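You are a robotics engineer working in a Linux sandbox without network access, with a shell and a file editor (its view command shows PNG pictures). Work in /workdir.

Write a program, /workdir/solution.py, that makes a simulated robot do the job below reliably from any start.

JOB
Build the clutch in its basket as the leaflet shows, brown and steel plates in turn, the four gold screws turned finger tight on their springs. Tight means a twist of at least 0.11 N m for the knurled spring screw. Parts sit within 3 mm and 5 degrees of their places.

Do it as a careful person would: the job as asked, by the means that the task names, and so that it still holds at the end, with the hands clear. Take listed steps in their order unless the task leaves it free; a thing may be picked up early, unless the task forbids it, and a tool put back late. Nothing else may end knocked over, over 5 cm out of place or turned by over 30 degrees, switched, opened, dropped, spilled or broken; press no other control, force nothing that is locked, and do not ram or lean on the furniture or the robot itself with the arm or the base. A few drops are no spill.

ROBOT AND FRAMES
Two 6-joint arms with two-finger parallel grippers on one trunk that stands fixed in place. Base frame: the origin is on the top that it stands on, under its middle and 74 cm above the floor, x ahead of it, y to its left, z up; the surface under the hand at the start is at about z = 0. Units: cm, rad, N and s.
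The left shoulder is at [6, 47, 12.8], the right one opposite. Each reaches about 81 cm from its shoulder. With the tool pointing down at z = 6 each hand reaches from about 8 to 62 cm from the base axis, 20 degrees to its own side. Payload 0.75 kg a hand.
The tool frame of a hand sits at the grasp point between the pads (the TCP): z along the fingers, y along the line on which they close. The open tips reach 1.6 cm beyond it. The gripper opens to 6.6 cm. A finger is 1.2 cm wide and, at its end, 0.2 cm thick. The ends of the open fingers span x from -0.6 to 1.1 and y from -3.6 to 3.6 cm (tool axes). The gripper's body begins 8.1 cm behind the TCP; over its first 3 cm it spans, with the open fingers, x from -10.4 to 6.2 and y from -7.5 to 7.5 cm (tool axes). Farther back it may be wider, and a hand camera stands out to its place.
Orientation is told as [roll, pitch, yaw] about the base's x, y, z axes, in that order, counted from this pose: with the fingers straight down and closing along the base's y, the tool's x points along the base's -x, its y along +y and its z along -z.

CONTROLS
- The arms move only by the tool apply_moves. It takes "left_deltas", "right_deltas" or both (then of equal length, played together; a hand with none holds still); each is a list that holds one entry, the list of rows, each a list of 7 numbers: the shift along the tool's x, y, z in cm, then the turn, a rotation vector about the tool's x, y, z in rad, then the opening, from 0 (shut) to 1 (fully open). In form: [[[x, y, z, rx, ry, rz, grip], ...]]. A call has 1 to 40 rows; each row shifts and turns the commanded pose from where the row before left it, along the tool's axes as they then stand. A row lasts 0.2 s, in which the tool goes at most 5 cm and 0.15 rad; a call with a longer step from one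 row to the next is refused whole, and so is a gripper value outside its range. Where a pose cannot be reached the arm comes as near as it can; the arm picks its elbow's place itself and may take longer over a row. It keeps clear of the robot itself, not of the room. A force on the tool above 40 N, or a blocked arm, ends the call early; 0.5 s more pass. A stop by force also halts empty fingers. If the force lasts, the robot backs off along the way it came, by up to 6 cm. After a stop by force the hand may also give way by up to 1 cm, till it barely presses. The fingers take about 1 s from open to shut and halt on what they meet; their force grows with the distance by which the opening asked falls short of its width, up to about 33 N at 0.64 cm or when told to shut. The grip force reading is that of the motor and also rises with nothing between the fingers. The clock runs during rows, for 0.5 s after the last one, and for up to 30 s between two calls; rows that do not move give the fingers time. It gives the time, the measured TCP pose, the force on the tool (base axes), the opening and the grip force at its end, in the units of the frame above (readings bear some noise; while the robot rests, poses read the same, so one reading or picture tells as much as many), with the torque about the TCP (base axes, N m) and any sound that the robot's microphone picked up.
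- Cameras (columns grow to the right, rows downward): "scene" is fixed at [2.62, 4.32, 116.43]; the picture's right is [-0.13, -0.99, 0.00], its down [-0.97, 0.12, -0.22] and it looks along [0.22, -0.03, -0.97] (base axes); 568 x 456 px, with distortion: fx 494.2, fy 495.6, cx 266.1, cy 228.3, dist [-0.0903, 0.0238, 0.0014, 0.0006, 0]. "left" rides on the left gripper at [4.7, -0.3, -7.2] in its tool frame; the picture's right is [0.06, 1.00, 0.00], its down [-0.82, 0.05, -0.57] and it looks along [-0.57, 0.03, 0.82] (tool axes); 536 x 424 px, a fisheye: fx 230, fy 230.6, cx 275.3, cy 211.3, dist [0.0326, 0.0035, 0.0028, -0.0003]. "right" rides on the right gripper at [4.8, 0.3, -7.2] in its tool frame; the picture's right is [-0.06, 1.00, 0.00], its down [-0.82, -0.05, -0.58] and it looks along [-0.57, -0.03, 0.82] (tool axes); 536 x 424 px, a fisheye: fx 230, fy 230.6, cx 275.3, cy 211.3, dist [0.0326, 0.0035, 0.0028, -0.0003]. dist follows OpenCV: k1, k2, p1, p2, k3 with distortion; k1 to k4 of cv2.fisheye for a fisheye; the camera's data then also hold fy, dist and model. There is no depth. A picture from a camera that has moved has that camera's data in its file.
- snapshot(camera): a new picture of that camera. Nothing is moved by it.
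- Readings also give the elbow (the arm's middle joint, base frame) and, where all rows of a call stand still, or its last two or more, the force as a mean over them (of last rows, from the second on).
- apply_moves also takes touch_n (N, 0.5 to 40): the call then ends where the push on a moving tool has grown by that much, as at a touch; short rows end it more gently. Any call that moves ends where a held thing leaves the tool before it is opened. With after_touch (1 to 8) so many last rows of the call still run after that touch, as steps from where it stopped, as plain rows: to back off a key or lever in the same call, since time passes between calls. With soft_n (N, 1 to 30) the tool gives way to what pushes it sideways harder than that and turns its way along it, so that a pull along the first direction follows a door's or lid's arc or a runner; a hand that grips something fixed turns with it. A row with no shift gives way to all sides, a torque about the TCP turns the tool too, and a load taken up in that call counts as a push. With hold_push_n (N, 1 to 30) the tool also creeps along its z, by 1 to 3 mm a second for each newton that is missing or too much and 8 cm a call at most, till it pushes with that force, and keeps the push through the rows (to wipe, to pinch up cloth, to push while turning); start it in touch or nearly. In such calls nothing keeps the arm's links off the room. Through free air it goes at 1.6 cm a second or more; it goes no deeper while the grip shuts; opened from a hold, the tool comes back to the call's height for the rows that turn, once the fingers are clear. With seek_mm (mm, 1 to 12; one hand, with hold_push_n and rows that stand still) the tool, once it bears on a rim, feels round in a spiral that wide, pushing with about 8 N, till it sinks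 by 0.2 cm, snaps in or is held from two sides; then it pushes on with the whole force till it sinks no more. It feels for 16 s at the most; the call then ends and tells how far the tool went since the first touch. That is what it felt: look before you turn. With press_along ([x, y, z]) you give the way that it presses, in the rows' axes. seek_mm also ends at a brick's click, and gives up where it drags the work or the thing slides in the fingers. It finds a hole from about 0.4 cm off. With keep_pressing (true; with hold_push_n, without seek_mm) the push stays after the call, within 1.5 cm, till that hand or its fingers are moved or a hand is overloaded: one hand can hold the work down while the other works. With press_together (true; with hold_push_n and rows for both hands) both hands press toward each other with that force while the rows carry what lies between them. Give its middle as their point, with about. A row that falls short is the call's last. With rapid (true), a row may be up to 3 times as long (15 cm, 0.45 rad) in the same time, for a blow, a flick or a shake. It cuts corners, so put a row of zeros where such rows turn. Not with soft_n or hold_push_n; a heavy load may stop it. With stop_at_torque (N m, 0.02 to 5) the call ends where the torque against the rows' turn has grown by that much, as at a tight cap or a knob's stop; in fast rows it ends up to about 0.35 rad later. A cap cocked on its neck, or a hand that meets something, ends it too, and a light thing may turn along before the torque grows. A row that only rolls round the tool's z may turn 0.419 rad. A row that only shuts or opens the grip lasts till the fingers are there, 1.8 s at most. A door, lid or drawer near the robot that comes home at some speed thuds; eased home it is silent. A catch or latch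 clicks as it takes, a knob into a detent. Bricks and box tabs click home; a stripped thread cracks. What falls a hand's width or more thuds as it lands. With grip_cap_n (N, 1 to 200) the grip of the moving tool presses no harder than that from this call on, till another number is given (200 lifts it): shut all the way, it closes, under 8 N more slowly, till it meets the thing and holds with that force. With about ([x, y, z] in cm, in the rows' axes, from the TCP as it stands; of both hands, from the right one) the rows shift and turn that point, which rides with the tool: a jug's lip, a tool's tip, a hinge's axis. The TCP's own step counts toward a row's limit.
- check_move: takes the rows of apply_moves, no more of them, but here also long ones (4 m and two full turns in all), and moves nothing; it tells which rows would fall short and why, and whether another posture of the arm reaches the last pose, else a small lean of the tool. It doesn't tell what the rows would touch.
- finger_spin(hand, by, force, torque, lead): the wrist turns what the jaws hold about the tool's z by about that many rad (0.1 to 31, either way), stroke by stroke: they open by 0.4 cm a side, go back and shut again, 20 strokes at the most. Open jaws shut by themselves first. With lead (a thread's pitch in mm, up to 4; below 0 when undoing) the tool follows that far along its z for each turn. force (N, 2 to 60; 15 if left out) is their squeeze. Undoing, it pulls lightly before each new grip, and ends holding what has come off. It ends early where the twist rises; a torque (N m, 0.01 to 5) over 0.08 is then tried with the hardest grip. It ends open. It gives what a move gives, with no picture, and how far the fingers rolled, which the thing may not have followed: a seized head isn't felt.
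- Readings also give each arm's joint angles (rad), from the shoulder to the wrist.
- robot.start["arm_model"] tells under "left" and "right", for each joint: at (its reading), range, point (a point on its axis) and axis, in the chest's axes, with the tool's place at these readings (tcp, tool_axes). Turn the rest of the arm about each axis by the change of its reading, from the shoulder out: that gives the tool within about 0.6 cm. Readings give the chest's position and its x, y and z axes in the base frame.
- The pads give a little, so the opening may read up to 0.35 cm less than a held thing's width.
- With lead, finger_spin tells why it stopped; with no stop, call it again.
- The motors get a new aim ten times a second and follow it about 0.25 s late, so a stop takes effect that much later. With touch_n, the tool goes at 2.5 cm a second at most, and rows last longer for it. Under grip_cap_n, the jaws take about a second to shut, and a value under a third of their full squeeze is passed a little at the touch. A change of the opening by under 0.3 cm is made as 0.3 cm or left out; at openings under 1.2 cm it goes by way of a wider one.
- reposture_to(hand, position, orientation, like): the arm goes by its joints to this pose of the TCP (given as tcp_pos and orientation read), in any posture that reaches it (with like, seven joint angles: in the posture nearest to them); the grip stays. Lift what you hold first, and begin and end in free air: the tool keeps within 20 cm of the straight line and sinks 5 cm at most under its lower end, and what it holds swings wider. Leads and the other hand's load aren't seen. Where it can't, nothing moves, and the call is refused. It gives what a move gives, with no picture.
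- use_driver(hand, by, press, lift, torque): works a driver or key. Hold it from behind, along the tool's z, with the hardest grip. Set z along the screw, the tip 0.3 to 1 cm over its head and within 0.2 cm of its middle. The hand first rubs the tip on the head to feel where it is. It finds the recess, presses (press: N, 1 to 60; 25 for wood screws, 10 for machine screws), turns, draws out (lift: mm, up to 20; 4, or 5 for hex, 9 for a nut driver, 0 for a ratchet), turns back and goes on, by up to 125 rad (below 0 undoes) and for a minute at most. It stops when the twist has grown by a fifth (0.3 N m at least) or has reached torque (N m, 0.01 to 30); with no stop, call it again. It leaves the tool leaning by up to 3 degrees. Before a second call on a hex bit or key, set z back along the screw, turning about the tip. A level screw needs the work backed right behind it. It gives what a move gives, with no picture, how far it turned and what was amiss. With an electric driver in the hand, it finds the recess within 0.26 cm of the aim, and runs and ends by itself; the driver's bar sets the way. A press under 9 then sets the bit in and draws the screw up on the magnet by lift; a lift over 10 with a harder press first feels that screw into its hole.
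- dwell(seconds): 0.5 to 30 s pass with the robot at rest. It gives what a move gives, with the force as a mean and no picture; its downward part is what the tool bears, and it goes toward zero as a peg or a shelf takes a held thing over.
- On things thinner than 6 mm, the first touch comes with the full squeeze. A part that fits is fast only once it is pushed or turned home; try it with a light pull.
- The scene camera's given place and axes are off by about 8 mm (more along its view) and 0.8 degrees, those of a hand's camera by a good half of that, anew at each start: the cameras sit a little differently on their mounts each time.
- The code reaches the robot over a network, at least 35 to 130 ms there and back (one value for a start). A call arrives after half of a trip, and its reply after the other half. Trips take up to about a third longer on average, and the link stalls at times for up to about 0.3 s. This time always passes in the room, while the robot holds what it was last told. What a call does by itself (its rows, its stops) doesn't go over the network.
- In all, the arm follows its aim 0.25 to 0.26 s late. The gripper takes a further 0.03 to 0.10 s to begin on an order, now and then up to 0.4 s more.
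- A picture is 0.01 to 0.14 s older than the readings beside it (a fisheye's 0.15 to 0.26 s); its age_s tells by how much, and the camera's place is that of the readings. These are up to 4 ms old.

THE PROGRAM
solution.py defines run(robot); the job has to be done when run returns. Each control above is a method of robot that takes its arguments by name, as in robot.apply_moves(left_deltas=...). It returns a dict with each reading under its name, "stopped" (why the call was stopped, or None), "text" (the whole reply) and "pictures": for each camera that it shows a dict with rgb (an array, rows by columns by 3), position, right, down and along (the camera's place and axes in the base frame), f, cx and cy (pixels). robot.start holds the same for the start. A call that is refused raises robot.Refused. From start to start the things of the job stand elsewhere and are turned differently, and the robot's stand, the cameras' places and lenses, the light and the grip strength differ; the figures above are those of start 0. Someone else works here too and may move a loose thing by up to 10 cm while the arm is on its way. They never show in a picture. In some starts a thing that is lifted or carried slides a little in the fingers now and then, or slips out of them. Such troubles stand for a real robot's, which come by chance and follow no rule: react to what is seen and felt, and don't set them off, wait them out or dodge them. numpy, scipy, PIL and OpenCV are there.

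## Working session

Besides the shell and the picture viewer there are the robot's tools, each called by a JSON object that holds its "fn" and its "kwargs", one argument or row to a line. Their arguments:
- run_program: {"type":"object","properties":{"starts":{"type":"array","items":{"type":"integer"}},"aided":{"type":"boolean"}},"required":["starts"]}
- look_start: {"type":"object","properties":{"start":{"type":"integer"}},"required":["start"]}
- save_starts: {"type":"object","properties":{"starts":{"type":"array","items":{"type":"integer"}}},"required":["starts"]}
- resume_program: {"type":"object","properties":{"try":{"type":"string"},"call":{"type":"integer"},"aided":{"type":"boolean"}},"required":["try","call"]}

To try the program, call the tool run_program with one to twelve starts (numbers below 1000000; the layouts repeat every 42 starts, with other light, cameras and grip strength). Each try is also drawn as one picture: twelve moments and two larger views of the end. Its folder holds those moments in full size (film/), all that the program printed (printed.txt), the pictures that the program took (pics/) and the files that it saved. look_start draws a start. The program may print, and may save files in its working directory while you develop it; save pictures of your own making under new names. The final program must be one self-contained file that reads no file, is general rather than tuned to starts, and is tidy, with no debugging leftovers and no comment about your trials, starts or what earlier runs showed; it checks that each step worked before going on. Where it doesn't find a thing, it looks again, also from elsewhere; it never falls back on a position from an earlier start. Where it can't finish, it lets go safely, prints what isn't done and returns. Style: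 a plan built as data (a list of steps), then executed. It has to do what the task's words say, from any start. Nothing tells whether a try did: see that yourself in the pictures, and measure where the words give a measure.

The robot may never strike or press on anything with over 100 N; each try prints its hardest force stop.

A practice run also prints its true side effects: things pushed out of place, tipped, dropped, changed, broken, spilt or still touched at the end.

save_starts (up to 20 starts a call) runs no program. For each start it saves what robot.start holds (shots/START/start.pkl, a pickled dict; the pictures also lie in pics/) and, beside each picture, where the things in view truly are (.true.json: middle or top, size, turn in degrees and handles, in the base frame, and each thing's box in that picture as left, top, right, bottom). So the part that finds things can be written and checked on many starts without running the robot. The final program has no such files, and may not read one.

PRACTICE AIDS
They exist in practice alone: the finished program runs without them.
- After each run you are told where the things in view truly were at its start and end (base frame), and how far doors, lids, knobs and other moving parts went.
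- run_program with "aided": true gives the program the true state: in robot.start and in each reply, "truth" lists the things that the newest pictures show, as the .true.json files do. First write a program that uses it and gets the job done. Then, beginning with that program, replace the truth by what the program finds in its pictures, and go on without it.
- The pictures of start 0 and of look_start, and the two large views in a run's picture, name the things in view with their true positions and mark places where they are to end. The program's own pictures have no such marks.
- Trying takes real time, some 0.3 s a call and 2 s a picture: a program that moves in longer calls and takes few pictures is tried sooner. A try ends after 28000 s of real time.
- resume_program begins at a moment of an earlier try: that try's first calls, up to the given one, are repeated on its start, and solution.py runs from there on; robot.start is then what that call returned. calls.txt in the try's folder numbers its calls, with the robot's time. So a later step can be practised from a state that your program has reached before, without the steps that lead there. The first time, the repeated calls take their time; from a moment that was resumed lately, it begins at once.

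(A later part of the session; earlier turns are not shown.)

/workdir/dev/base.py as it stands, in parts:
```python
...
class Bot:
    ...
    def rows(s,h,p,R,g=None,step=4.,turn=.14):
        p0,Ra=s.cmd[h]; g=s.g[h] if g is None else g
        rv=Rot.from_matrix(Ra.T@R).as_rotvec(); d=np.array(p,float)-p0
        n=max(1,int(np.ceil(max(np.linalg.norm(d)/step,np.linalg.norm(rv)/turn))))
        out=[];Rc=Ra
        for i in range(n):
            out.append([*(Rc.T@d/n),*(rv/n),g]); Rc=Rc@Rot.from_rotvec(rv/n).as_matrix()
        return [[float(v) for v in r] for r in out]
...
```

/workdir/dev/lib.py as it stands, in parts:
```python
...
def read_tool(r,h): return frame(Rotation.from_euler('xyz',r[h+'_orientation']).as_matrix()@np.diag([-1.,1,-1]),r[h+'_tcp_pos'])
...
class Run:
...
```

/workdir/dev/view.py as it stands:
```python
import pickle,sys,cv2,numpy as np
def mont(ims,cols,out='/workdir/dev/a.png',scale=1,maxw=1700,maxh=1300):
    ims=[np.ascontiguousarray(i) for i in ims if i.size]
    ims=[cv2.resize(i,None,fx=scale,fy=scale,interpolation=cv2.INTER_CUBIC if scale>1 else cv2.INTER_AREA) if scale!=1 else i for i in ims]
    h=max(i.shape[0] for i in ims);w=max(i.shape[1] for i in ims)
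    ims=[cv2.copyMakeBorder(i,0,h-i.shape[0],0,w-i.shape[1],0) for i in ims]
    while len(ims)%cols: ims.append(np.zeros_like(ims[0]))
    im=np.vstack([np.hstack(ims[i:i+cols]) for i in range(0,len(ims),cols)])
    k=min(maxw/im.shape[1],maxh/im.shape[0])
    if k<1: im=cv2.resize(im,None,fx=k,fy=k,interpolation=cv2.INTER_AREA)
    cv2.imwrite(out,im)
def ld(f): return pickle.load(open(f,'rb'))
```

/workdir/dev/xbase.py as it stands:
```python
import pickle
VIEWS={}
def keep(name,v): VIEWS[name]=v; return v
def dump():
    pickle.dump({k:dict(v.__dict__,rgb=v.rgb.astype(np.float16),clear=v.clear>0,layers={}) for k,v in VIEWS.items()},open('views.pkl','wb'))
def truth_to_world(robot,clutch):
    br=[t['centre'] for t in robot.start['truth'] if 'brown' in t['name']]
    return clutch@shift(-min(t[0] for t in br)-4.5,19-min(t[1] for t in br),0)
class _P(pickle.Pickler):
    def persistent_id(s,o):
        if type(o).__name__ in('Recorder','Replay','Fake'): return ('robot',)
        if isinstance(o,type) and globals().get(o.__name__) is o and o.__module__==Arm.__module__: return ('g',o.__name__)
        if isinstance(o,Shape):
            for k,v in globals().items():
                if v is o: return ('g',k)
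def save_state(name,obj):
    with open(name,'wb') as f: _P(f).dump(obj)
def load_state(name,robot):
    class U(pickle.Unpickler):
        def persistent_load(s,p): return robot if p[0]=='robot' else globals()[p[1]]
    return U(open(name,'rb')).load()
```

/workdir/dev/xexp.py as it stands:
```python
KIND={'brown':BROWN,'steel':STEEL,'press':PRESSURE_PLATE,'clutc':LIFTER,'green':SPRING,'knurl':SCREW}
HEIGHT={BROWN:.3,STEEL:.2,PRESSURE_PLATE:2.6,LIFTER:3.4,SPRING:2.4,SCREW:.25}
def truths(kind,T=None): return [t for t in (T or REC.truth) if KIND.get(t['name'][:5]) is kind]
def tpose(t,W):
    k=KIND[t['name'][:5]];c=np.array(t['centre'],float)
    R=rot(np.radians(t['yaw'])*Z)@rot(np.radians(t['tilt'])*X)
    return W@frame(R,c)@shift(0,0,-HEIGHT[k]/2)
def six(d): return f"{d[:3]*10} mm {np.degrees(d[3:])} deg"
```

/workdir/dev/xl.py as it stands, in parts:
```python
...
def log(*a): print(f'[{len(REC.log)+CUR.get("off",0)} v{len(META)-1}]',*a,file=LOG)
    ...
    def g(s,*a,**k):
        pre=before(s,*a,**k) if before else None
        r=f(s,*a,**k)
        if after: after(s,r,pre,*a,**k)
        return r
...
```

```bash
cd /workdir; for s in 0 7; do echo; echo START $s; awk '/===== tightening screw 1/,0' runs/025_start$s/log.txt | grep -E "stroke|=====|TROUBLE|END|anchor|press" | cut -c1-170 | head -36; done
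```

```text
START 0
[672 v186] ===== tightening screw 1 t 1187.7 cpu 75
[698 v186] stroke 5.2 [0.12 0.16 0.13 0.13 0.13 0.11 0.13 0.14] w 2.99 q6 -2.60 from [  0.8  -0.4 124.4] moved [ 0.9 -0.3 11.4] 
[722 v186] stroke -5.2 [0.12 0.12 0.12 0.1  0.12 0.13 0.15 0.06] w 2.99 q6 2.60 from [  1.8  -0.8 135.8] moved [ 0.1 -0.5  6.8] 
[758 v187] stroke 5.2 [ 0.01  0.02  0.01 -0.02  0.   -0.02  0.02  0.02] w 1.45 q6 -2.61 from [  0.1  -2.9 106.2] moved [ 1.7  1.6 -1.2] 
[792 v187] stroke 5.2 [ 0.05  0.03 -0.   -0.    0.02  0.02  0.01  0.  ] w 1.43 q6 -2.60 from [ -0.1   0.9 101.3] moved [-0.9 -0.6 -0.5] 
[827 v187] stroke 5.2 [0.03 0.01 0.01 0.03 0.04 0.04 0.02 0.04] w 1.43 q6 -2.59 from [ -0.   -1.6 103.6] moved [ 1.1  0.8 -0.8] 
[862 v187] stroke 5.2 [ 0.02  0.02  0.    0.02 -0.02  0.03 -0.03  0.02] w 1.45 q6 -2.63 from [-0.  -1.  99.8] moved [ 0.4  0.4 -0.3] 
[897 v187] stroke 5.2 [0.06 0.01 0.02 0.   0.04 0.   0.03 0.02] w 1.45 q6 -2.60 from [-0.  -0.6 99.2] moved [ 0.5 -0.  -0.8] 
[931 v187] stroke 5.2 [0.03 0.02 0.03 0.01 0.01 0.02 0.03 0.05] w 1.43 q6 -2.61 from [-0.   0.  98.8] moved [ 0.  -0.2 -0.9] 
[965 v187] stroke 5.2 [ 0.03  0.03 -0.    0.04  0.    0.02  0.03  0.05] w 1.43 q6 -2.60 from [ 0.1  0.  97.1] moved [-0.4 -0.1 -0.5] 
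[999 v187] stroke 5.2 [0.09 0.09 0.1  0.06 0.05 0.05 0.1  0.11] w 1.46 q6 -2.59 from [-0.1  0.6 96.3] moved [-0.6 -0.6  0.3] 
[1033 v187] stroke 5.2 [0.07 0.   0.07 0.08 0.04 0.03 0.04 0.12] w 1.45 q6 -2.62 from [-0.1 -0.2 95.4] moved [-1.1  0.4  0.2] 
[1068 v187] stroke 5.2 [ 0.08  0.06 -0.04  0.07  0.12  0.11  0.02  0.08] w 1.45 q6 -2.62 from [ 0.2 -0.2 95.4] moved [-0.5 -0.2  0.1] 
[1102 v187] stroke 5.2 [ 0.1   0.14  0.07  0.13  0.07  0.1  -0.06  0.  ] w 0.0 q6 -2.60 from [ 0.   1.1 88.7] moved [16.   3.7  5.8] 
[1119 v187] TROUBLE the fingers missed the screw's head in ['run', 'g', 'carry_out', 'advance', 'tighten'] 0.95 0.94 n63
[1147 v187] stroke 5.2 [0.13 0.11 0.14 0.13 0.06 0.13 0.13 0.14] w 2.99 q6 -2.60 from [  8.7  -0.2 122.5] moved [10.8  1.5  6.7] 
[1171 v187] stroke -5.2 [0.13 0.11 0.13 0.11 0.12 0.11 0.15 0.12] w 2.99 q6 2.55 from [ 19.5   1.3 129.2] moved [11.5  1.8 19.3] 
[1186 v188] TROUBLE the fingers missed the screw's head in ['run', 'g', 'carry_out', 'advance', 'tighten'] 0.95 0.94 n63
[1214 v188] stroke 5.2 [0.14 0.14 0.14 0.09 0.06 0.14 0.11 0.13] w 2.99 q6 -2.60 from [ 12.6   0.2 117.4] moved [10.6 -0.3 11. ] 
[1238 v188] stroke -5.2 [0.12 0.14 0.1  0.14 0.11 0.11 0.14 0.15] w 2.99 q6 2.55 from [ 23.2  -0.1 128.4] moved [10.8  0.3 19.4] 
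[1253 v189] TROUBLE the fingers missed the screw's head in ['run', 'g', 'carry_out', 'advance', 'tighten'] 0.95 0.94 n63
[1281 v189] stroke 5.2 [0.14 0.09 0.11 0.14 0.1  0.1  0.13 0.11] w 2.99 q6 -2.62 from [ 10.3  -0.9 115.2] moved [12.3 -0.3 11.3] 
[1305 v189] stroke -5.2 [0.12 0.1  0.11 0.12 0.14 0.11 0.15 0.08] w 2.99 q6 2.54 from [ 22.6  -1.2 126.5] moved [12.  -0.7 25.3] 
[1320 v190] TROUBLE the fingers missed the screw's head in ['run', 'g', 'carry_out', 'advance', 'tighten'] 0.95 0.94 n63
[1348 v190] stroke 5.2 [0.14 0.12 0.14 0.11 0.12 0.13 0.14 0.14] w 2.99 q6 -2.61 from [ 11.9  -1.1 118.3] moved [13.2  0.9 11.9] 
[1372 v190] stroke -5.2 [0.1  0.11 0.09 0.11 0.12 0.14 0.12 0.12] w 2.99 q6 2.53 from [ 25.   -0.2 130.3] moved [11.2  0.8 23.6] 
[1387 v191] TROUBLE the fingers missed the screw's head in ['run', 'g', 'carry_out', 'advance', 'tighten'] 0.95 0.94 n63
[1415 v191] stroke 5.2 [0.12 0.13 0.13 0.1  0.12 0.11 0.11 0.14] w 2.99 q6 -2.62 from [ 11.   -0.2 115. ] moved [13.4  0.6 10.2] 
[1439 v191] stroke -5.2 [0.13 0.13 0.11 0.1  0.14 0.14 0.1  0.13] w 2.99 q6 2.51 from [ 24.4   0.3 125.2] moved [10.8  0.6 25.2] 
[1454 v192] TROUBLE the fingers missed the screw's head in ['run', 'g', 'carry_out', 'advance', 'tighten'] 0.95 0.94 n63
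[1482 v192] stroke 5.2 [0.11 0.12 0.1  0.1  0.1  0.15 0.12 0.12] w 2.99 q6 -2.62 from [ 13.2  -0.7 117.8] moved [13.  -1.  12.5] 
[1506 v192] stroke -5.2 [0.11 0.15 0.12 0.14 0.1  0.11 0.13 0.13] w 2.99 q6 2.50 from [ 26.2  -1.7 130.3] moved [13.4  1.1 28.2] 
[1521 v193] TROUBLE the fingers missed the screw's head in ['run', 'g', 'carry_out', 'advance', 'tighten'] 0.95 0.94 n63
[1549 v193] stroke 5.2 [0.14 0.13 0.1  0.13 0.11 0.1  0.13 0.15] w 2.99 q6 -2.62 from [ 13.   -1.5 121.1] moved [12.6  0.1  6.2] 
[1573 v193] stroke -5.2 [0.13 0.12 0.15 0.15 0.12 0.11 0.13 0.12] w 2.99 q6 2.50 from [ 25.6  -1.3 127.3] moved [11.9  1.5 26.4] 
[1582 v194] TROUBLE the left arm fell short of its aim in ['advance', 'tighten', 'g', 'move', 'follow'] 0.95 0.94 n63

START 7
[665 v184] ===== tightening screw 1 t 1178.3 cpu 72
[691 v184] stroke 5.2 [0.13 0.12 0.15 0.1  0.14 0.14 0.16 0.13] w 3.01 q6 -2.60 from [  0.8  -0.1 124.3] moved [-0.2  0.5 -1.9] 
[715 v184] stroke -5.2 [0.13 0.13 0.1  0.14 0.14 0.14 0.13 0.15] w 3.01 q6 2.59 from [  0.6   0.4 122.4] moved [-0.8  1.1 -4.5] 
[746 v185] stroke 5.2 [ 0.04  0.04  0.05 -0.09  0.    0.02  0.03 -0.01] w 1.47 q6 -2.61 from [  0.1   0.9 100.5] moved [-0.4 -1.   0.4] 
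[779 v185] stroke 5.2 [-0.01 -0.   -0.05  0.01 -0.03  0.03 -0.01 -0.  ] w 1.47 q6 -2.60 from [  0.1  -1.7 101. ] moved [ 0.9  0.5 -0.9] 
[815 v185] stroke 5.2 [ 0.05  0.02  0.04 -0.01 -0.04 -0.01  0.01  0.01] w 1.47 q6 -2.61 from [  0.1  -0.4 100. ] moved [-0.1  0.1 -0.9] 
[851 v185] stroke 5.2 [ 0.02 -0.01  0.02 -0.01  0.04 -0.03 -0.01 -0.01] w 1.47 q6 -2.61 from [ 0.  -0.8 99.4] moved [ 0.5  0.4 -0.6] 
[884 v185] stroke 5.2 [ 0.01 -0.01 -0.01 -0.03 -0.02  0.01  0.03  0.04] w 1.5 q6 -2.60 from [ 0.  -1.  98.6] moved [ 1.   0.2 -0.2] 
[919 v185] stroke 5.2 [0.02 0.01 0.02 0.01 0.03 0.03 0.03 0.  ] w 1.47 q6 -2.60 from [ 0.2 -0.7 98.1] moved [ 0.1 -0.  -0.5] 
[955 v185] stroke 5.2 [ 0.03  0.03 -0.01  0.01 -0.02  0.01  0.03  0.05] w 1.47 q6 -2.61 from [ 0.1  0.7 96.6] moved [-0.5 -0.6 -0.4] 
[993 v185] stroke 5.2 [ 0.04  0.03 -0.   -0.01  0.05  0.09  0.08  0.06] w 1.47 q6 -2.60 from [ 0.1 -1.  96. ] moved [ 0.2  0.5 -0.2] 
[1029 v185] stroke 5.2 [0.05 0.11 0.06 0.03 0.05 0.08 0.09 0.08] w 1.5 q6 -2.61 from [-0.  -0.7 95.7] moved [0.2 0.2 0.3] 
[1064 v185] stroke 5.2 [0.06 0.05 0.07 0.12 0.08 0.06 0.11 0.05] w 1.79 q6 -2.62 from [ 0.1 -1.5 91.5] moved [ 2.8 -0.  -1.4] 
[1101 v185] stroke 5.2 [0.08 0.07 0.07 0.08 0.06 0.05 0.05 0.08] w 1.76 q6 -2.62 from [ 0.1 -0.5 90.3] moved [ 2.4 -1.4 -1.5] 
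[1138 v185] stroke 5.2 [0.07 0.06 0.14 0.09 0.01 0.06 0.05 0.1 ] w 1.76 q6 -2.64 from [ 0.1  0.1 89.7] moved [ 2.2 -1.9 -1.8] 
[1175 v185] stroke 5.2 [0.06 0.04 0.09 0.09 0.07 0.09 0.05 0.12] w 1.76 q6 -2.63 from [ 0.  -1.  90.9] moved [ 3.2 -1.3 -2.3] 
[1213 v185] stroke 5.2 [0.06 0.03 0.03 0.09 0.08 0.03 0.1  0.11] w 1.76 q6 -2.63 from [ 0.  -1.4 91.5] moved [ 1.8 -0.2 -2.4] 
[1220 v185] TROUBLE the screw does not get tight in ['run', 'g', 'carry_out', 'advance', 'tighten'] 0.89 0.90 n63
[1249 v185] stroke 5.2 [0.15 0.14 0.11 0.12 0.13 0.11 0.1  0.1 ] w 2.94 q6 -2.61 from [  1.6   2.  119.4] moved [ -0.4   0.3 -16.4] 
[1273 v185] stroke -5.2 [0.13 0.12 0.1  0.1  0.11 0.13 0.15 0.16] w 2.94 q6 2.58 from [  1.3   2.3 103. ] moved [ -0.8  -0.8 -13. ] 
[1294 v186] TROUBLE the left arm was stopped: stopped in row 10 (left hand): the held thing left the tool; the commanded pose is now the measured one in ['g', 'stroke', '
[1296 v186] anchor left True moved [ 0.1 -0.   0. ]
[1324 v186] stroke 5.2 [0.13 0.14 0.15 0.12 0.11 0.15 0.15 0.12] w 3.01 q6 -2.60 from [  0.7  -0.9 118.4] moved [-0.5  1.1 -1.9] 
[1348 v186] stroke -5.2 [0.14 0.12 0.13 0.11 0.11 0.11 0.15 0.14] w 3.01 q6 2.59 from [  0.1   0.2 116.5] moved [-0.2  0.7 -4.2] 
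[1380 v187] stroke 5.2 [ 0.09  0.1   0.06  0.01 -0.02  0.07  0.04  0.07] w 1.47 q6 -2.60 from [ 0.5 -1.3 98.6] moved [ 1.8  0.  -0.5] 
[1414 v187] stroke 5.2 [ 0.01  0.06  0.08  0.06 -0.02  0.03  0.1   0.2 ] w 1.34 q6 -2.60 from [ 0.4  0.2 95.6] moved [ 8.8 -5.   1.7] 
[1418 v187] TROUBLE the left arm was stopped: stopped in row 23 (left hand): the force on the tool passed its limit at 54 N (the readings are from after the stop); the co
[1420 v187] anchor left True moved [-0.1  0.1 -0. ]
[1448 v187] stroke 5.2 [0.13 0.1  0.11 0.11 0.12 0.1  0.1  0.16] w 3.04 q6 -2.61 from [  1.9   0.  118.3] moved [0.7 1.1 0.6] 
[1472 v187] stroke -5.2 [0.12 0.04 0.12 0.14 0.12 0.12 0.14 0.1 ] w 3.04 q6 2.58 from [  2.6   1.1 118.9] moved [0.4 0.1 0.8] 
[1504 v188] stroke 5.2 [0.04 0.06 0.1  0.06 0.02 0.08 0.12 0.1 ] w 1.5 q6 -2.60 from [-0.2  0.7 94.6] moved [-1.  -0.1  1.7] 
[1540 v188] stroke 5.2 [0.1  0.11 0.14 0.06 0.05 0.05 0.1  0.11] w 1.47 q6 -2.61 from [-0.1  0.1 94.3] moved [-0.6  0.2  1.7] 
[1577 v188] stroke 5.2 [0.07 0.04 0.1  0.02 0.06 0.08 0.05 0.1 ] w 1.79 q6 -2.62 from [-0.2 -0.6 90.9] moved [ 0.1  0.5 -0.2] 
[1611 v188] stroke 5.2 [0.04 0.08 0.13 0.06 0.13 0.04 0.06 0.1 ] w 1.15 q6 -2.60 from [ 0.3  0.6 90.4] moved [11.4 -6.5  1.3] 
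[1612 v188] TROUBLE the left arm was stopped: stopped in row 3 (left hand): the held thing left the tool; the commanded pose is now the measured one in ['tighten', 'let_g
[1614 v188] anchor left True moved [0. 0. 0.]
```

```bash
cd /workdir; ls -l --time-style=full-iso runs/025_start*/log.txt runs/025_start*/film.png | cut -c30-; cd dev; cat > t8.py <<'E'
from lib import *
d,a,b=sys.argv[1],int(sys.argv[2]),int(sys.argv[3])
R=Run(d);line=''
for i in range(a,b):
    n,k,r=R.log[i]
    if n!='apply_moves': continue
    side='left' if 'left_deltas' in k else 'right';rows=np.array(k[side+'_deltas'][0])
    T=read_tool(r,side);S=[t for t in r.get('truth',[]) if t['name'].startswith('knurl') and t['centre'][2]>8]
    s=min(S,key=lambda t:np.linalg.norm(np.array(t['centre'])-T[:3,3])) if S else None
    tq=-np.array(r[side+'_torque'])@T[:3,2]
    if len(rows)==1 and abs(rows[0,:6]).sum()==0 and 'grip_cap_n' not in k and rows[0,6]==0: line+=f' {tq:.2f}';continue
    print(line);line=f"{i} n{len(rows)} roll {rows[:,5].sum():.2f} w {r[side+'_grip_width']} gf {r[side+'_gripper_force']} yaw {s and s['yaw']} z {s and s['centre'][2]} {r['stopped'] or ''} tq {tq:.2f}"
print(line)
E
python t8.py 025_start0 962 1104
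```

```text
705 1970-01-01 00:00:00.000000000 +0000 runs/025_start0/film.png
375 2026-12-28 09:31:43.037777744 +0000 runs/025_start0/log.txt
385 1970-01-01 00:00:00.000000000 +0000 runs/025_start33/film.png
168 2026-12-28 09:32:35.545779958 +0000 runs/025_start33/log.txt
723 1970-01-01 00:00:00.000000000 +0000 runs/025_start7/film.png
517 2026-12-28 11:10:14.882027095 +0000 runs/025_start7/log.txt

962 n8 roll 0.65 w 1.43 gf 33.3 yaw -70.0 z 9.4  tq 0.16 0.16 0.19
965 n3 roll -0.01 w 1.43 gf 33.6 yaw -70.0 z 9.4  tq -0.03
966 n1 roll 0.00 w 3.03 gf 0.0 yaw -70.0 z 9.4  tq 0.05
967 n2 roll 0.00 w 3.03 gf 0.0 yaw -70.0 z 9.4  tq 0.02
968 n40 roll -4.83 w 3.03 gf 0.0 yaw -70.0 z 9.4  tq -0.17
969 n5 roll -0.37 w 3.03 gf 0.1 yaw -70.0 z 9.4  tq -0.10
970 n1 roll 0.00 w 3.03 gf 0.0 yaw -70.0 z 9.4  tq -0.16
971 n1 roll 0.00 w 3.03 gf 0.0 yaw -70.0 z 9.4  tq -0.15
972 n4 roll -0.00 w 3.03 gf 0.1 yaw -70.0 z 9.4  tq -0.09
973 n1 roll 0.00 w 1.43 gf 33.1 yaw -70.0 z 9.4  tq -0.13
974 n2 roll 0.00 w 1.43 gf 33.0 yaw -70.0 z 9.4  tq -0.19
975 n9 roll 0.66 w 1.43 gf 33.5 yaw -107.0 z 9.4  tq 0.28 0.19 0.17
978 n8 roll 0.65 w 1.43 gf 32.9 yaw -141.0 z 9.4  tq 0.25 0.20 0.20
981 n9 roll 0.65 w 1.45 gf 33.5 yaw -144.0 z 9.4  tq 0.26 0.18 0.22
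984 n9 roll 0.65 w 1.45 gf 32.7 yaw -145.0 z 9.4  tq 0.21 0.16 0.18
987 n8 roll 0.65 w 1.45 gf 33.2 yaw -146.0 z 9.4  tq 0.18 0.17 0.18
990 n8 roll 0.65 w 1.43 gf 32.6 yaw -147.0 z 9.4  tq 0.21 0.18 0.12
993 n8 roll 0.65 w 1.45 gf 32.9 yaw -148.0 z 9.4  tq 0.25 0.23 0.20
996 n10 roll 0.64 w 1.46 gf 33.1 yaw -149.0 z 9.4  tq 0.30 0.20 0.21
999 n3 roll -0.01 w 1.46 gf 33.6 yaw -150.0 z 9.4  tq 0.02
1000 n1 roll 0.00 w 2.96 gf 0.1 yaw -150.0 z 9.4  tq 0.05
1001 n2 roll 0.00 w 2.96 gf 0.0 yaw -150.0 z 9.4  tq 0.02
1002 n40 roll -4.83 w 2.96 gf 0.1 yaw -150.0 z 9.4  tq -0.11
1003 n5 roll -0.37 w 2.96 gf 0.0 yaw -150.0 z 9.4  tq -0.12
1004 n1 roll 0.00 w 2.96 gf 0.1 yaw -150.0 z 9.4  tq -0.13
1005 n1 roll 0.00 w 2.96 gf 0.0 yaw -150.0 z 9.4  tq -0.13
1006 n4 roll 0.03 w 2.96 gf 0.0 yaw -150.0 z 9.4  tq 0.15
1007 n1 roll 0.00 w 1.45 gf 33.2 yaw -150.0 z 9.4  tq 0.15
1008 n2 roll 0.00 w 1.45 gf 32.7 yaw -150.0 z 9.4  tq 0.15
1009 n9 roll 0.65 w 1.45 gf 32.7 yaw -150.0 z 9.4  tq 0.20 0.20 0.17
1012 n8 roll 0.65 w 1.45 gf 33.3 yaw -151.0 z 9.4  tq 0.14 0.15 0.08
1015 n8 roll 0.65 w 1.45 gf 33.2 yaw -152.0 z 9.4  tq 0.21 0.18 0.18
1018 n8 roll 0.65 w 1.45 gf 32.8 yaw -154.0 z 9.4  tq 0.22 0.18 0.20
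1021 n10 roll 0.65 w 1.45 gf 32.4 yaw -155.0 z 9.4  tq 0.18 0.19 0.14
1024 n8 roll 0.65 w 1.45 gf 32.8 yaw -155.0 z 9.4  tq 0.20 0.14 0.13
1027 n9 roll 0.65 w 1.45 gf 33.3 yaw -156.0 z 9.4  tq 0.18 0.13 0.17
1030 n9 roll 0.65 w 1.45 gf 32.6 yaw -157.0 z 9.4  tq 0.27 0.25 0.22
1033 n3 roll -0.01 w 1.45 gf 32.5 yaw -157.0 z 9.4  tq 0.00
1034 n1 roll 0.00 w 3.04 gf 0.0 yaw -157.0 z 9.4  tq -0.01
1035 n2 roll 0.00 w 3.04 gf 0.1 yaw -157.0 z 9.4  tq 0.07
1036 n40 roll -4.83 w 3.04 gf 0.0 yaw -157.0 z 9.4  tq -0.10
1037 n5 roll -0.37 w 3.04 gf 0.0 yaw -157.0 z 9.4  tq -0.13
1038 n1 roll 0.00 w 3.04 gf 0.2 yaw -157.0 z 9.4  tq -0.10
1039 n1 roll 0.00 w 3.04 gf 0.1 yaw -157.0 z 9.4  tq -0.12
1040 n4 roll -0.00 w 3.04 gf 0.1 yaw -157.0 z 9.4  tq -0.08
1041 n6 roll 0.00 w 3.04 gf 0.2 yaw -157.0 z 9.4  tq -0.03
1042 n1 roll 0.00 w 1.39 gf 33.1 yaw -157.0 z 9.4  tq -0.03
1043 n2 roll 0.00 w 1.39 gf 33.0 yaw -157.0 z 9.4  tq -0.03
1044 n9 roll 0.66 w 1.46 gf 33.0 yaw -158.0 z 9.4  tq 0.23 0.22 0.15
1047 n8 roll 0.65 w 1.46 gf 33.2 yaw -159.0 z 9.4  tq 0.21 0.20 0.16
1050 n9 roll 0.65 w 1.45 gf 33.2 yaw -159.0 z 9.4  tq 0.13 0.07 0.05
1053 n9 roll 0.65 w 1.43 gf 33.6 yaw -160.0 z 9.4  tq 0.21 0.21 0.15
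1056 n8 roll 0.65 w 1.45 gf 33.0 yaw -161.0 z 9.4  tq 0.27 0.24 0.22
1059 n8 roll 0.65 w 1.46 gf 33.2 yaw -162.0 z 9.4  tq 0.26 0.22 0.21
1062 n8 roll 0.65 w 1.46 gf 32.8 yaw -162.0 z 9.4  tq 0.21 0.12 0.11
1065 n10 roll 0.66 w 1.45 gf 33.3 yaw -163.0 z 9.4  tq 0.23 0.18 0.21
1068 n3 roll -0.01 w 1.45 gf 32.9 yaw -163.0 z 9.4  tq -0.00
1069 n1 roll 0.00 w 3.04 gf 0.1 yaw -163.0 z 9.4  tq 0.07
1070 n2 roll 0.00 w 3.04 gf 0.1 yaw -163.0 z 9.4  tq 0.04
1071 n40 roll -4.83 w 3.04 gf 0.0 yaw -163.0 z 9.4  tq -0.13
1072 n5 roll -0.37 w 3.04 gf 0.1 yaw -163.0 z 9.4  tq -0.12
1073 n1 roll 0.00 w 3.04 gf 0.1 yaw -163.0 z 9.4  tq -0.12
1074 n1 roll 0.00 w 3.04 gf 0.0 yaw -163.0 z 9.4  tq -0.12
1075 n4 roll -0.01 w 3.04 gf 0.0 yaw -163.0 z 9.4  tq -0.11
1076 n1 roll 0.00 w 1.75 gf 33.1 yaw -163.0 z 9.4  tq -0.02
1077 n2 roll 0.00 w 1.75 gf 32.9 yaw -163.0 z 9.4  tq 0.02
1078 n9 roll 0.66 w 1.75 gf 33.5 yaw -169.0 z 9.4  tq 0.25 0.22 0.20
1081 n9 roll 0.64 w 1.75 gf 32.8 yaw -171.0 z 9.4  tq 0.29 0.25 0.24
1084 n10 roll 0.64 w 1.75 gf 33.5 yaw -172.0 z 9.4  tq 0.21 0.21 0.18
1087 n10 roll 0.65 w 1.73 gf 33.0 yaw -173.0 z 9.4  tq 0.31 0.23 0.23
1090 n8 roll 0.65 w 1.75 gf 33.3 yaw -174.0 z 9.4  tq 0.22 0.18 0.18
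1093 n10 roll 0.65 w 1.75 gf 33.3 yaw -175.0 z 9.4  tq 0.28 0.21 0.19
1096 n9 roll 0.65 w 1.56 gf 31.6 yaw -175.0 z 9.4  tq 0.19 -0.00 0.01
1099 n10 roll 0.62 w 0.0 gf 23.6 yaw -175.0 z 9.4  tq 0.11 0.13 0.12
1102 n3 roll -0.04 w 0.0 gf 23.4 yaw -175.0 z 9.4  tq -0.09
1103 n1 roll 0.00 w 2.99 gf 0.0 yaw -175.0 z 9.4  tq -0.13
```

```bash
cd /workdir; for s in 0 7 33; do ls -l --time-style=+%H:%M runs/025_start$s/state* | awk '{print $6,$7}' | sed 's/runs.*state//' | tr '\n' ' '; echo; grep "=====" runs/025_start$s/log.txt | awk '{print $(NF-2)}' | tr '\n' ' '; echo; done; cat dev/x7.py; cut -c1-150 runs/017_start0/printed.txt | tail -70
```

```text
08:16 00_82.pkl 08:18 01_141.pkl 08:19 02_170.pkl 08:20 03_205.pkl 08:21 04_261.pkl 08:22 05_291.pkl 08:24 06_357.pkl 08:25 07_397.pkl 08:26 08_441.pkl 08:27 09_506.pkl 08:28 10_546.pkl 08:29 11_600.pkl 08:31 12_672.pkl 
151.2 272.8 320.0 376.0 479.9 528.8 670.8 738.5 800.2 898.0 957.6 1053.4 1187.7 
08:16 00_86.pkl 08:17 01_120.pkl 08:18 02_152.pkl 08:20 03_208.pkl 08:22 04_272.pkl 08:23 05_303.pkl 08:25 06_380.pkl 08:26 07_425.pkl 08:27 08_494.pkl 08:28 09_534.pkl 08:29 10_579.pkl 08:30 11_612.pkl 08:32 12_665.pkl 
155.7 225.3 282.8 384.8 502.5 555.5 689.7 754.6 859.6 924.7 996.7 1054.0 1178.3 
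08:16 00_82.pkl 08:17 01_117.pkl 08:18 02_152.pkl 08:19 03_184.pkl 08:20 04_212.pkl 08:22 05_271.pkl 08:24 06_347.pkl 08:25 07_394.pkl 08:26 08_443.pkl 08:27 09_490.pkl 08:28 10_523.pkl 08:28 11_558.pkl 08:30 12_646.pkl 08:41 13_1006.pkl 08:43 14_1097.pkl 08:59 15_1626.pkl 09:01 16_1697.pkl 09:15 17_2079.pkl 09:17 18_2151.pkl 
145.1 212.4 270.5 323.7 371.9 479.5 618.6 693.2 762.0 827.5 877.6 938.7 1086.6 1604.3 1764.7 2520.7 2648.6 3190.8 3320.8 
def run(robot):
    try: body(robot)
    finally: dump()
def roll(a,by,step=.4,pause=0,**kw):
    n=int(np.ceil(abs(by)/step));q=a.angles[5];st=a.send([np.r_[0,0,0,0,0,by/n]]*n+[np.zeros(6)]*pause,**kw)
    a.aim=a.aim+np.r_[0,0,0,0,0,by]
    if st: a.aim=a.angles+a.sag
    return round(float(np.degrees(a.angles[5]-q))),(st or '')[27:60]
def body(robot):
    arms,clutch,W,T0=load_state('/workdir/runs/015_start0/s120.pkl',robot);a=arms['right'];post=POSTS[3]
    def tq(): return float(a.reply['right_torque'][2])
    def yaw():
        a.look();return max(truths(SCREW),key=lambda t:t['centre'][2])['yaw']
    a.note(robot.dwell(seconds=.5));z=9.28;c=fitclutch(a.look(),clutch).pose
    def grip(cap,h=.35,x=.32):
        a.set_opening(2.8,grip_cap_n=200);a.send([np.zeros(6)]);roll(a,-.5-a.angles[5])
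        ax=turn_onto(a.tool[:3,2],-c[:3,2])@a.tool[:3,:3]
        goal=frame(ax,carry(c,(*post,z+h)))@shift(-x,0,-TIP[2]);a.move(goal,.1,8,.7);close(a,cap)
    a.set_opening(2.8)
    for lim in(.02,.04,.06,.1): print('free',lim,roll(a,.6,.15,stop_at_torque=lim),roll(a,-.6,.15,stop_at_torque=lim))
    for cap,step,h,lim in[(8,.1,.35,5),(16,.1,.35,5),(200,.1,.35,5),(200,.4,.35,5),(200,.03,.35,5),(200,.1,-.2,5),(200,.1,.35,.06),(200,.1,.35,.1),(200,.1,.35,.14),(200,.1,.35,.18),(200,.1,.35,.24)]:
        grip(cap,h);y0=yaw();w=a.opening;t0=a.tool;r=roll(a,1.15,step,stop_at_torque=lim);T=tq();y1=yaw()
        d=difference(a.tool@shift(.32,0,1.2),t0@shift(.32,0,1.2))[:3]*10;w1=a.opening
        grip(200,-.2);roll(a,-np.radians(20-y1)-.05,.1)
        print(cap,step,h,lim,'yaw',y0,y1,'rolled',r,'tq',T,'w',w,w1,'slid',d)
free 0.02 (34, '') (-34, '')
free 0.04 (34, '') (-34, '')
free 0.06 (34, '') (-33, '')
free 0.1 (33, '') (-34, '')
8 0.1 0.35 5 yaw 13.0 -7.0 rolled (66, '') tq 0.11 w 1.5 1.51 slid [ 1.78 -0.1   0.09]
16 0.1 0.35 5 yaw 23.0 -13.0 rolled (65, '') tq 0.17 w 1.5 1.5 slid [ 0.85  0.53 -0.02]
200 0.1 0.35 5 yaw 18.0 -23.0 rolled (65, '') tq 0.28 w 1.45 1.43 slid [ 2.72  0.01 -0.06]
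200 0.4 0.35 5 yaw 22.0 -23.0 rolled (65, '') tq 0.26 w 1.45 1.43 slid [ 0.21  0.09 -0.01]
200 0.03 0.35 5 yaw 22.0 -24.0 rolled (65, '') tq 0.27 w 1.45 1.43 slid [-0.09  0.04  0.06]
200 0.1 -0.2 5 yaw 22.0 -34.0 rolled (65, '') tq 0.3 w 1.73 1.75 slid [-0.22  1.72 -0.71]
200 0.1 0.35 0.06 yaw 13.0 -29.0 rolled (41, 'd): the torque grew by the amount') tq -0.16 w 1.43 1.43 slid [-0.26 -0.22 -0.61]
200 0.1 0.35 0.1 yaw 22.0 -23.0 rolled (65, '') tq 0.26 w 1.45 1.43 slid [2.2  0.57 0.91]
200 0.1 0.35 0.14 yaw 23.0 -24.0 rolled (65, '') tq 0.27 w 1.45 1.43 slid [0.47 1.36 0.47]
200 0.1 0.35 0.18 yaw 23.0 -23.0 rolled (65, '') tq 0.27 w 1.45 1.43 slid [-0.67 -0.08 -0.73]
200 0.1 0.35 0.24 yaw 22.0 -24.0 rolled (65, '') tq 0.27 w 1.45 1.43 slid [-0.33  1.3  -0.55]
calls 268 pics 23 cpu 2
```

```bash
cd /workdir/dev; python t8.py 025_start7 960 1068 | grep -v "roll 0.00\|roll -0.0"; python t8.py 025_start33 1995 2076 | grep -v "roll 0.00\|roll -0.0"; python t8.py 025_start33 1408 1440; python - <<'E'
from lib import *
import collections
for d in ['025_start0','025_start7','025_start33']:
    R=Run(d);g=collections.defaultdict(list)
    for n,k,r in R.log:
        if isinstance(r,dict):
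            for s in('left','right'):
                if r.get(s+'_gripper_force',0)>20 and r[s+'_grip_width']>.3: g[s].append(r[s+'_gripper_force'])
    print(d,{s:np.median(v) for s,v in g.items()})
E
```

```text
963 n5 roll 0.02 w 2.94 gf 0.1 yaw 20.0 z 9.4  tq 0.05
965 n5 roll 0.01 w 2.94 gf 0.1 yaw 20.0 z 9.4  tq -0.04
969 n9 roll 0.66 w 1.47 gf 19.9 yaw -16.0 z 9.4  tq 0.17 0.21 0.15
972 n9 roll 0.65 w 1.47 gf 20.4 yaw -30.0 z 9.4  tq 0.15 0.21 0.15
975 n10 roll 0.65 w 1.47 gf 19.6 yaw -45.0 z 9.4  tq 0.14 0.12 0.12
978 n10 roll 0.65 w 1.47 gf 19.7 yaw -49.0 z 9.4  tq 0.16 0.10 0.09
981 n9 roll 0.65 w 1.44 gf 19.6 yaw -49.0 z 9.4  tq 0.23 0.17 0.14
984 n8 roll 0.65 w 1.47 gf 19.5 yaw -50.0 z 9.4  tq 0.28 0.21 0.19
987 n9 roll 0.65 w 1.5 gf 19.9 yaw -51.0 z 9.4  tq 0.27 0.21 0.15
990 n8 roll 0.65 w 1.47 gf 20.2 yaw -51.0 z 9.4  tq 0.18 0.20 0.19
996 n40 roll -4.83 w 2.98 gf 0.0 yaw -51.0 z 9.4  tq -0.14
997 n5 roll -0.37 w 2.98 gf 0.1 yaw -51.0 z 9.4  tq -0.16
1005 n9 roll 0.65 w 1.44 gf 20.4 yaw -52.0 z 9.4  tq 0.21 0.15 0.19
1008 n9 roll 0.65 w 1.47 gf 20.0 yaw -53.0 z 9.4  tq 0.25 0.23 0.22
1011 n10 roll 0.65 w 1.47 gf 20.4 yaw -54.0 z 9.4  tq 0.21 0.18 0.19
1014 n9 roll 0.65 w 1.47 gf 20.2 yaw -55.0 z 9.4  tq 0.17 0.19 0.11
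1017 n9 roll 0.65 w 1.47 gf 19.8 yaw -55.0 z 9.4  tq 0.22 0.18 0.16
1020 n9 roll 0.65 w 1.47 gf 20.0 yaw -56.0 z 9.4  tq 0.22 0.21 0.20
1023 n9 roll 0.65 w 1.47 gf 20.2 yaw -57.0 z 9.4  tq 0.23 0.22 0.22
1026 n8 roll 0.65 w 1.47 gf 19.9 yaw -58.0 z 9.4  tq 0.25 0.20 0.20
1032 n40 roll -4.83 w 2.98 gf 0.0 yaw -58.0 z 9.4  tq -0.11
1033 n5 roll -0.37 w 2.98 gf 0.0 yaw -58.0 z 9.4  tq -0.13
1037 n3 roll 0.01 w 2.98 gf 0.1 yaw -58.0 z 9.4  tq 0.10
1040 n9 roll 0.65 w 1.79 gf 19.8 yaw -58.0 z 9.4  tq 0.22 0.16 0.20
1043 n8 roll 0.65 w 1.79 gf 19.5 yaw -59.0 z 9.4  tq 0.19 0.17 0.19
1046 n9 roll 0.64 w 1.79 gf 19.9 yaw -59.0 z 9.4  tq 0.21 0.22 0.19
1049 n10 roll 0.64 w 1.79 gf 19.9 yaw -59.0 z 9.4  tq 0.24 0.27 0.25
1052 n9 roll 0.64 w 1.76 gf 20.0 yaw -60.0 z 9.4  tq 0.24 0.19 0.21
1055 n9 roll 0.65 w 1.79 gf 19.9 yaw -61.0 z 9.4  tq 0.21 0.18 0.17
1058 n8 roll 0.65 w 1.79 gf 20.2 yaw -61.0 z 9.4  tq 0.29 0.24 0.19
1061 n10 roll 0.65 w 1.79 gf 20.1 yaw -61.0 z 9.4  tq 0.19 0.17 0.19
1067 n40 roll -4.82 w 2.98 gf 0.1 yaw -61.0 z 9.4  tq -0.14

1995 n5 roll -0.37 w 3.03 gf 0.1 yaw -44.0 z 9.4  tq -0.12
2000 n9 roll 0.66 w 1.44 gf 32.9 yaw -72.0 z 9.4  tq 0.23 0.17 0.17
2003 n8 roll 0.65 w 1.47 gf 33.1 yaw -72.0 z 9.4  tq 0.20 0.12 0.07
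2006 n9 roll 0.65 w 1.44 gf 32.9 yaw -73.0 z 9.4  tq 0.16 0.12 0.08
2009 n8 roll 0.65 w 1.44 gf 32.8 yaw -73.0 z 9.4  tq 0.18 0.16 0.14
2012 n8 roll 0.65 w 1.44 gf 33.0 yaw -74.0 z 9.4  tq 0.28 0.24 0.20
2015 n8 roll 0.64 w 1.47 gf 32.8 yaw -75.0 z 9.4  tq 0.21 0.17 0.17
2018 n9 roll 0.65 w 1.47 gf 33.5 yaw -75.0 z 9.4  tq 0.17 0.13 0.11
2021 n9 roll 0.65 w 1.44 gf 33.2 yaw -75.0 z 9.4  tq 0.21 0.18 0.17
2027 n40 roll -4.83 w 3.03 gf 0.0 yaw -75.0 z 9.4  tq -0.11
2028 n5 roll -0.37 w 3.03 gf 0.1 yaw -75.0 z 9.4  tq -0.10
2031 n4 roll 0.03 w 3.03 gf 0.0 yaw -75.0 z 9.4  tq 0.12
2035 n9 roll 0.65 w 1.44 gf 33.1 yaw -76.0 z 9.4  tq 0.31 0.22 0.23
2038 n9 roll 0.65 w 1.47 gf 33.0 yaw -76.0 z 9.4  tq 0.18 0.17 0.13
2041 n10 roll 0.66 w 1.44 gf 33.2 yaw -76.0 z 9.4  tq 0.13 0.07 0.03
2044 n8 roll 0.64 w 1.44 gf 33.0 yaw -77.0 z 9.4  tq 0.19 0.17 0.20
2047 n9 roll 0.64 w 1.41 gf 33.4 yaw -77.0 z 9.4  tq 0.24 0.21 0.17
2050 n8 roll 0.65 w 1.47 gf 33.2 yaw -78.0 z 9.4  tq 0.32 0.21 0.20
2053 n8 roll 0.66 w 1.44 gf 33.0 yaw -78.0 z 9.4  tq 0.22 0.16 0.16
2056 n10 roll 0.66 w 1.44 gf 32.5 yaw -78.0 z 9.4  tq 0.17 0.12 0.10
2062 n40 roll -4.83 w 3.03 gf 0.1 yaw -78.0 z 9.4  tq -0.03
2063 n5 roll -0.37 w 3.03 gf 0.0 yaw -78.0 z 9.4  tq -0.12
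2069 n9 roll 0.65 w 1.77 gf 32.5 yaw -78.0 z 9.4  tq 0.25 0.24 0.21
2072 n8 roll 0.65 w 1.74 gf 33.0 yaw -79.0 z 9.4  tq 0.30 0.26 0.19

1408 n3 roll -0.01 w 1.74 gf 33.1 yaw 140.0 z 9.5  tq -0.08
1409 n1 roll 0.00 w 3.03 gf 0.0 yaw 140.0 z 9.5  tq -0.02
1410 n2 roll 0.00 w 3.03 gf 0.0 yaw 140.0 z 9.5  tq -0.03
1411 n40 roll -4.83 w 3.03 gf 0.1 yaw 140.0 z 9.5  tq -0.07
1412 n5 roll -0.37 w 3.03 gf 0.1 yaw 140.0 z 9.5  tq -0.10
1413 n1 roll 0.00 w 3.03 gf 0.0 yaw 140.0 z 9.5  tq -0.11
1414 n1 roll 0.00 w 3.03 gf 0.0 yaw 140.0 z 9.5  tq -0.08
1415 n5 roll 0.03 w 3.03 gf 0.0 yaw 140.0 z 9.5  tq 0.07
1416 n5 roll 0.00 w 3.03 gf 0.0 yaw 140.0 z 9.5  tq 0.09
1417 n1 roll 0.00 w 1.44 gf 33.3 yaw 140.0 z 9.5  tq 0.07
1418 n2 roll 0.00 w 1.44 gf 33.0 yaw 140.0 z 9.5  tq 0.07
1419 n9 roll 0.65 w 1.44 gf 32.9 yaw 102.0 z 9.4  tq 0.10 0.14 0.10
1422 n9 roll 0.65 w 1.44 gf 33.1 yaw 64.0 z 9.4  tq 0.10 0.13 0.13
1425 n9 roll 0.65 w 1.44 gf 33.0 yaw 26.0 z 9.4  tq 0.10 0.11 0.12
1428 n10 roll 0.65 w 1.44 gf 33.2 yaw 0.0 z 9.4  tq 0.17 0.17 0.14
1431 n8 roll 0.65 w 1.44 gf 33.2 yaw -2.0 z 9.4  tq 0.17 0.13 0.13
1434 n10 roll 0.64 w 1.44 gf 33.3 yaw -2.0 z 9.4  tq 0.20 0.12 0.11
1437 n9 roll 0.64 w 0.87 gf 32.7 yaw -2.0 z 9.4 stopped in row 8 (right hand): the force on the tool passed its limit at 40 N (the readings are from after the stop); the commanded pose is now the measured one tq -0.06
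1439 n3 roll 0.00 w 0.81 gf 32.7 yaw -2.0 z 9.4  tq 0.01
025_start0 {'left': np.float64(33.0), 'right': np.float64(33.1)}
025_start7 {'left': np.float64(20.2), 'right': np.float64(20.2)}
025_start33 {'left': np.float64(33.0), 'right': np.float64(33.0)}
```

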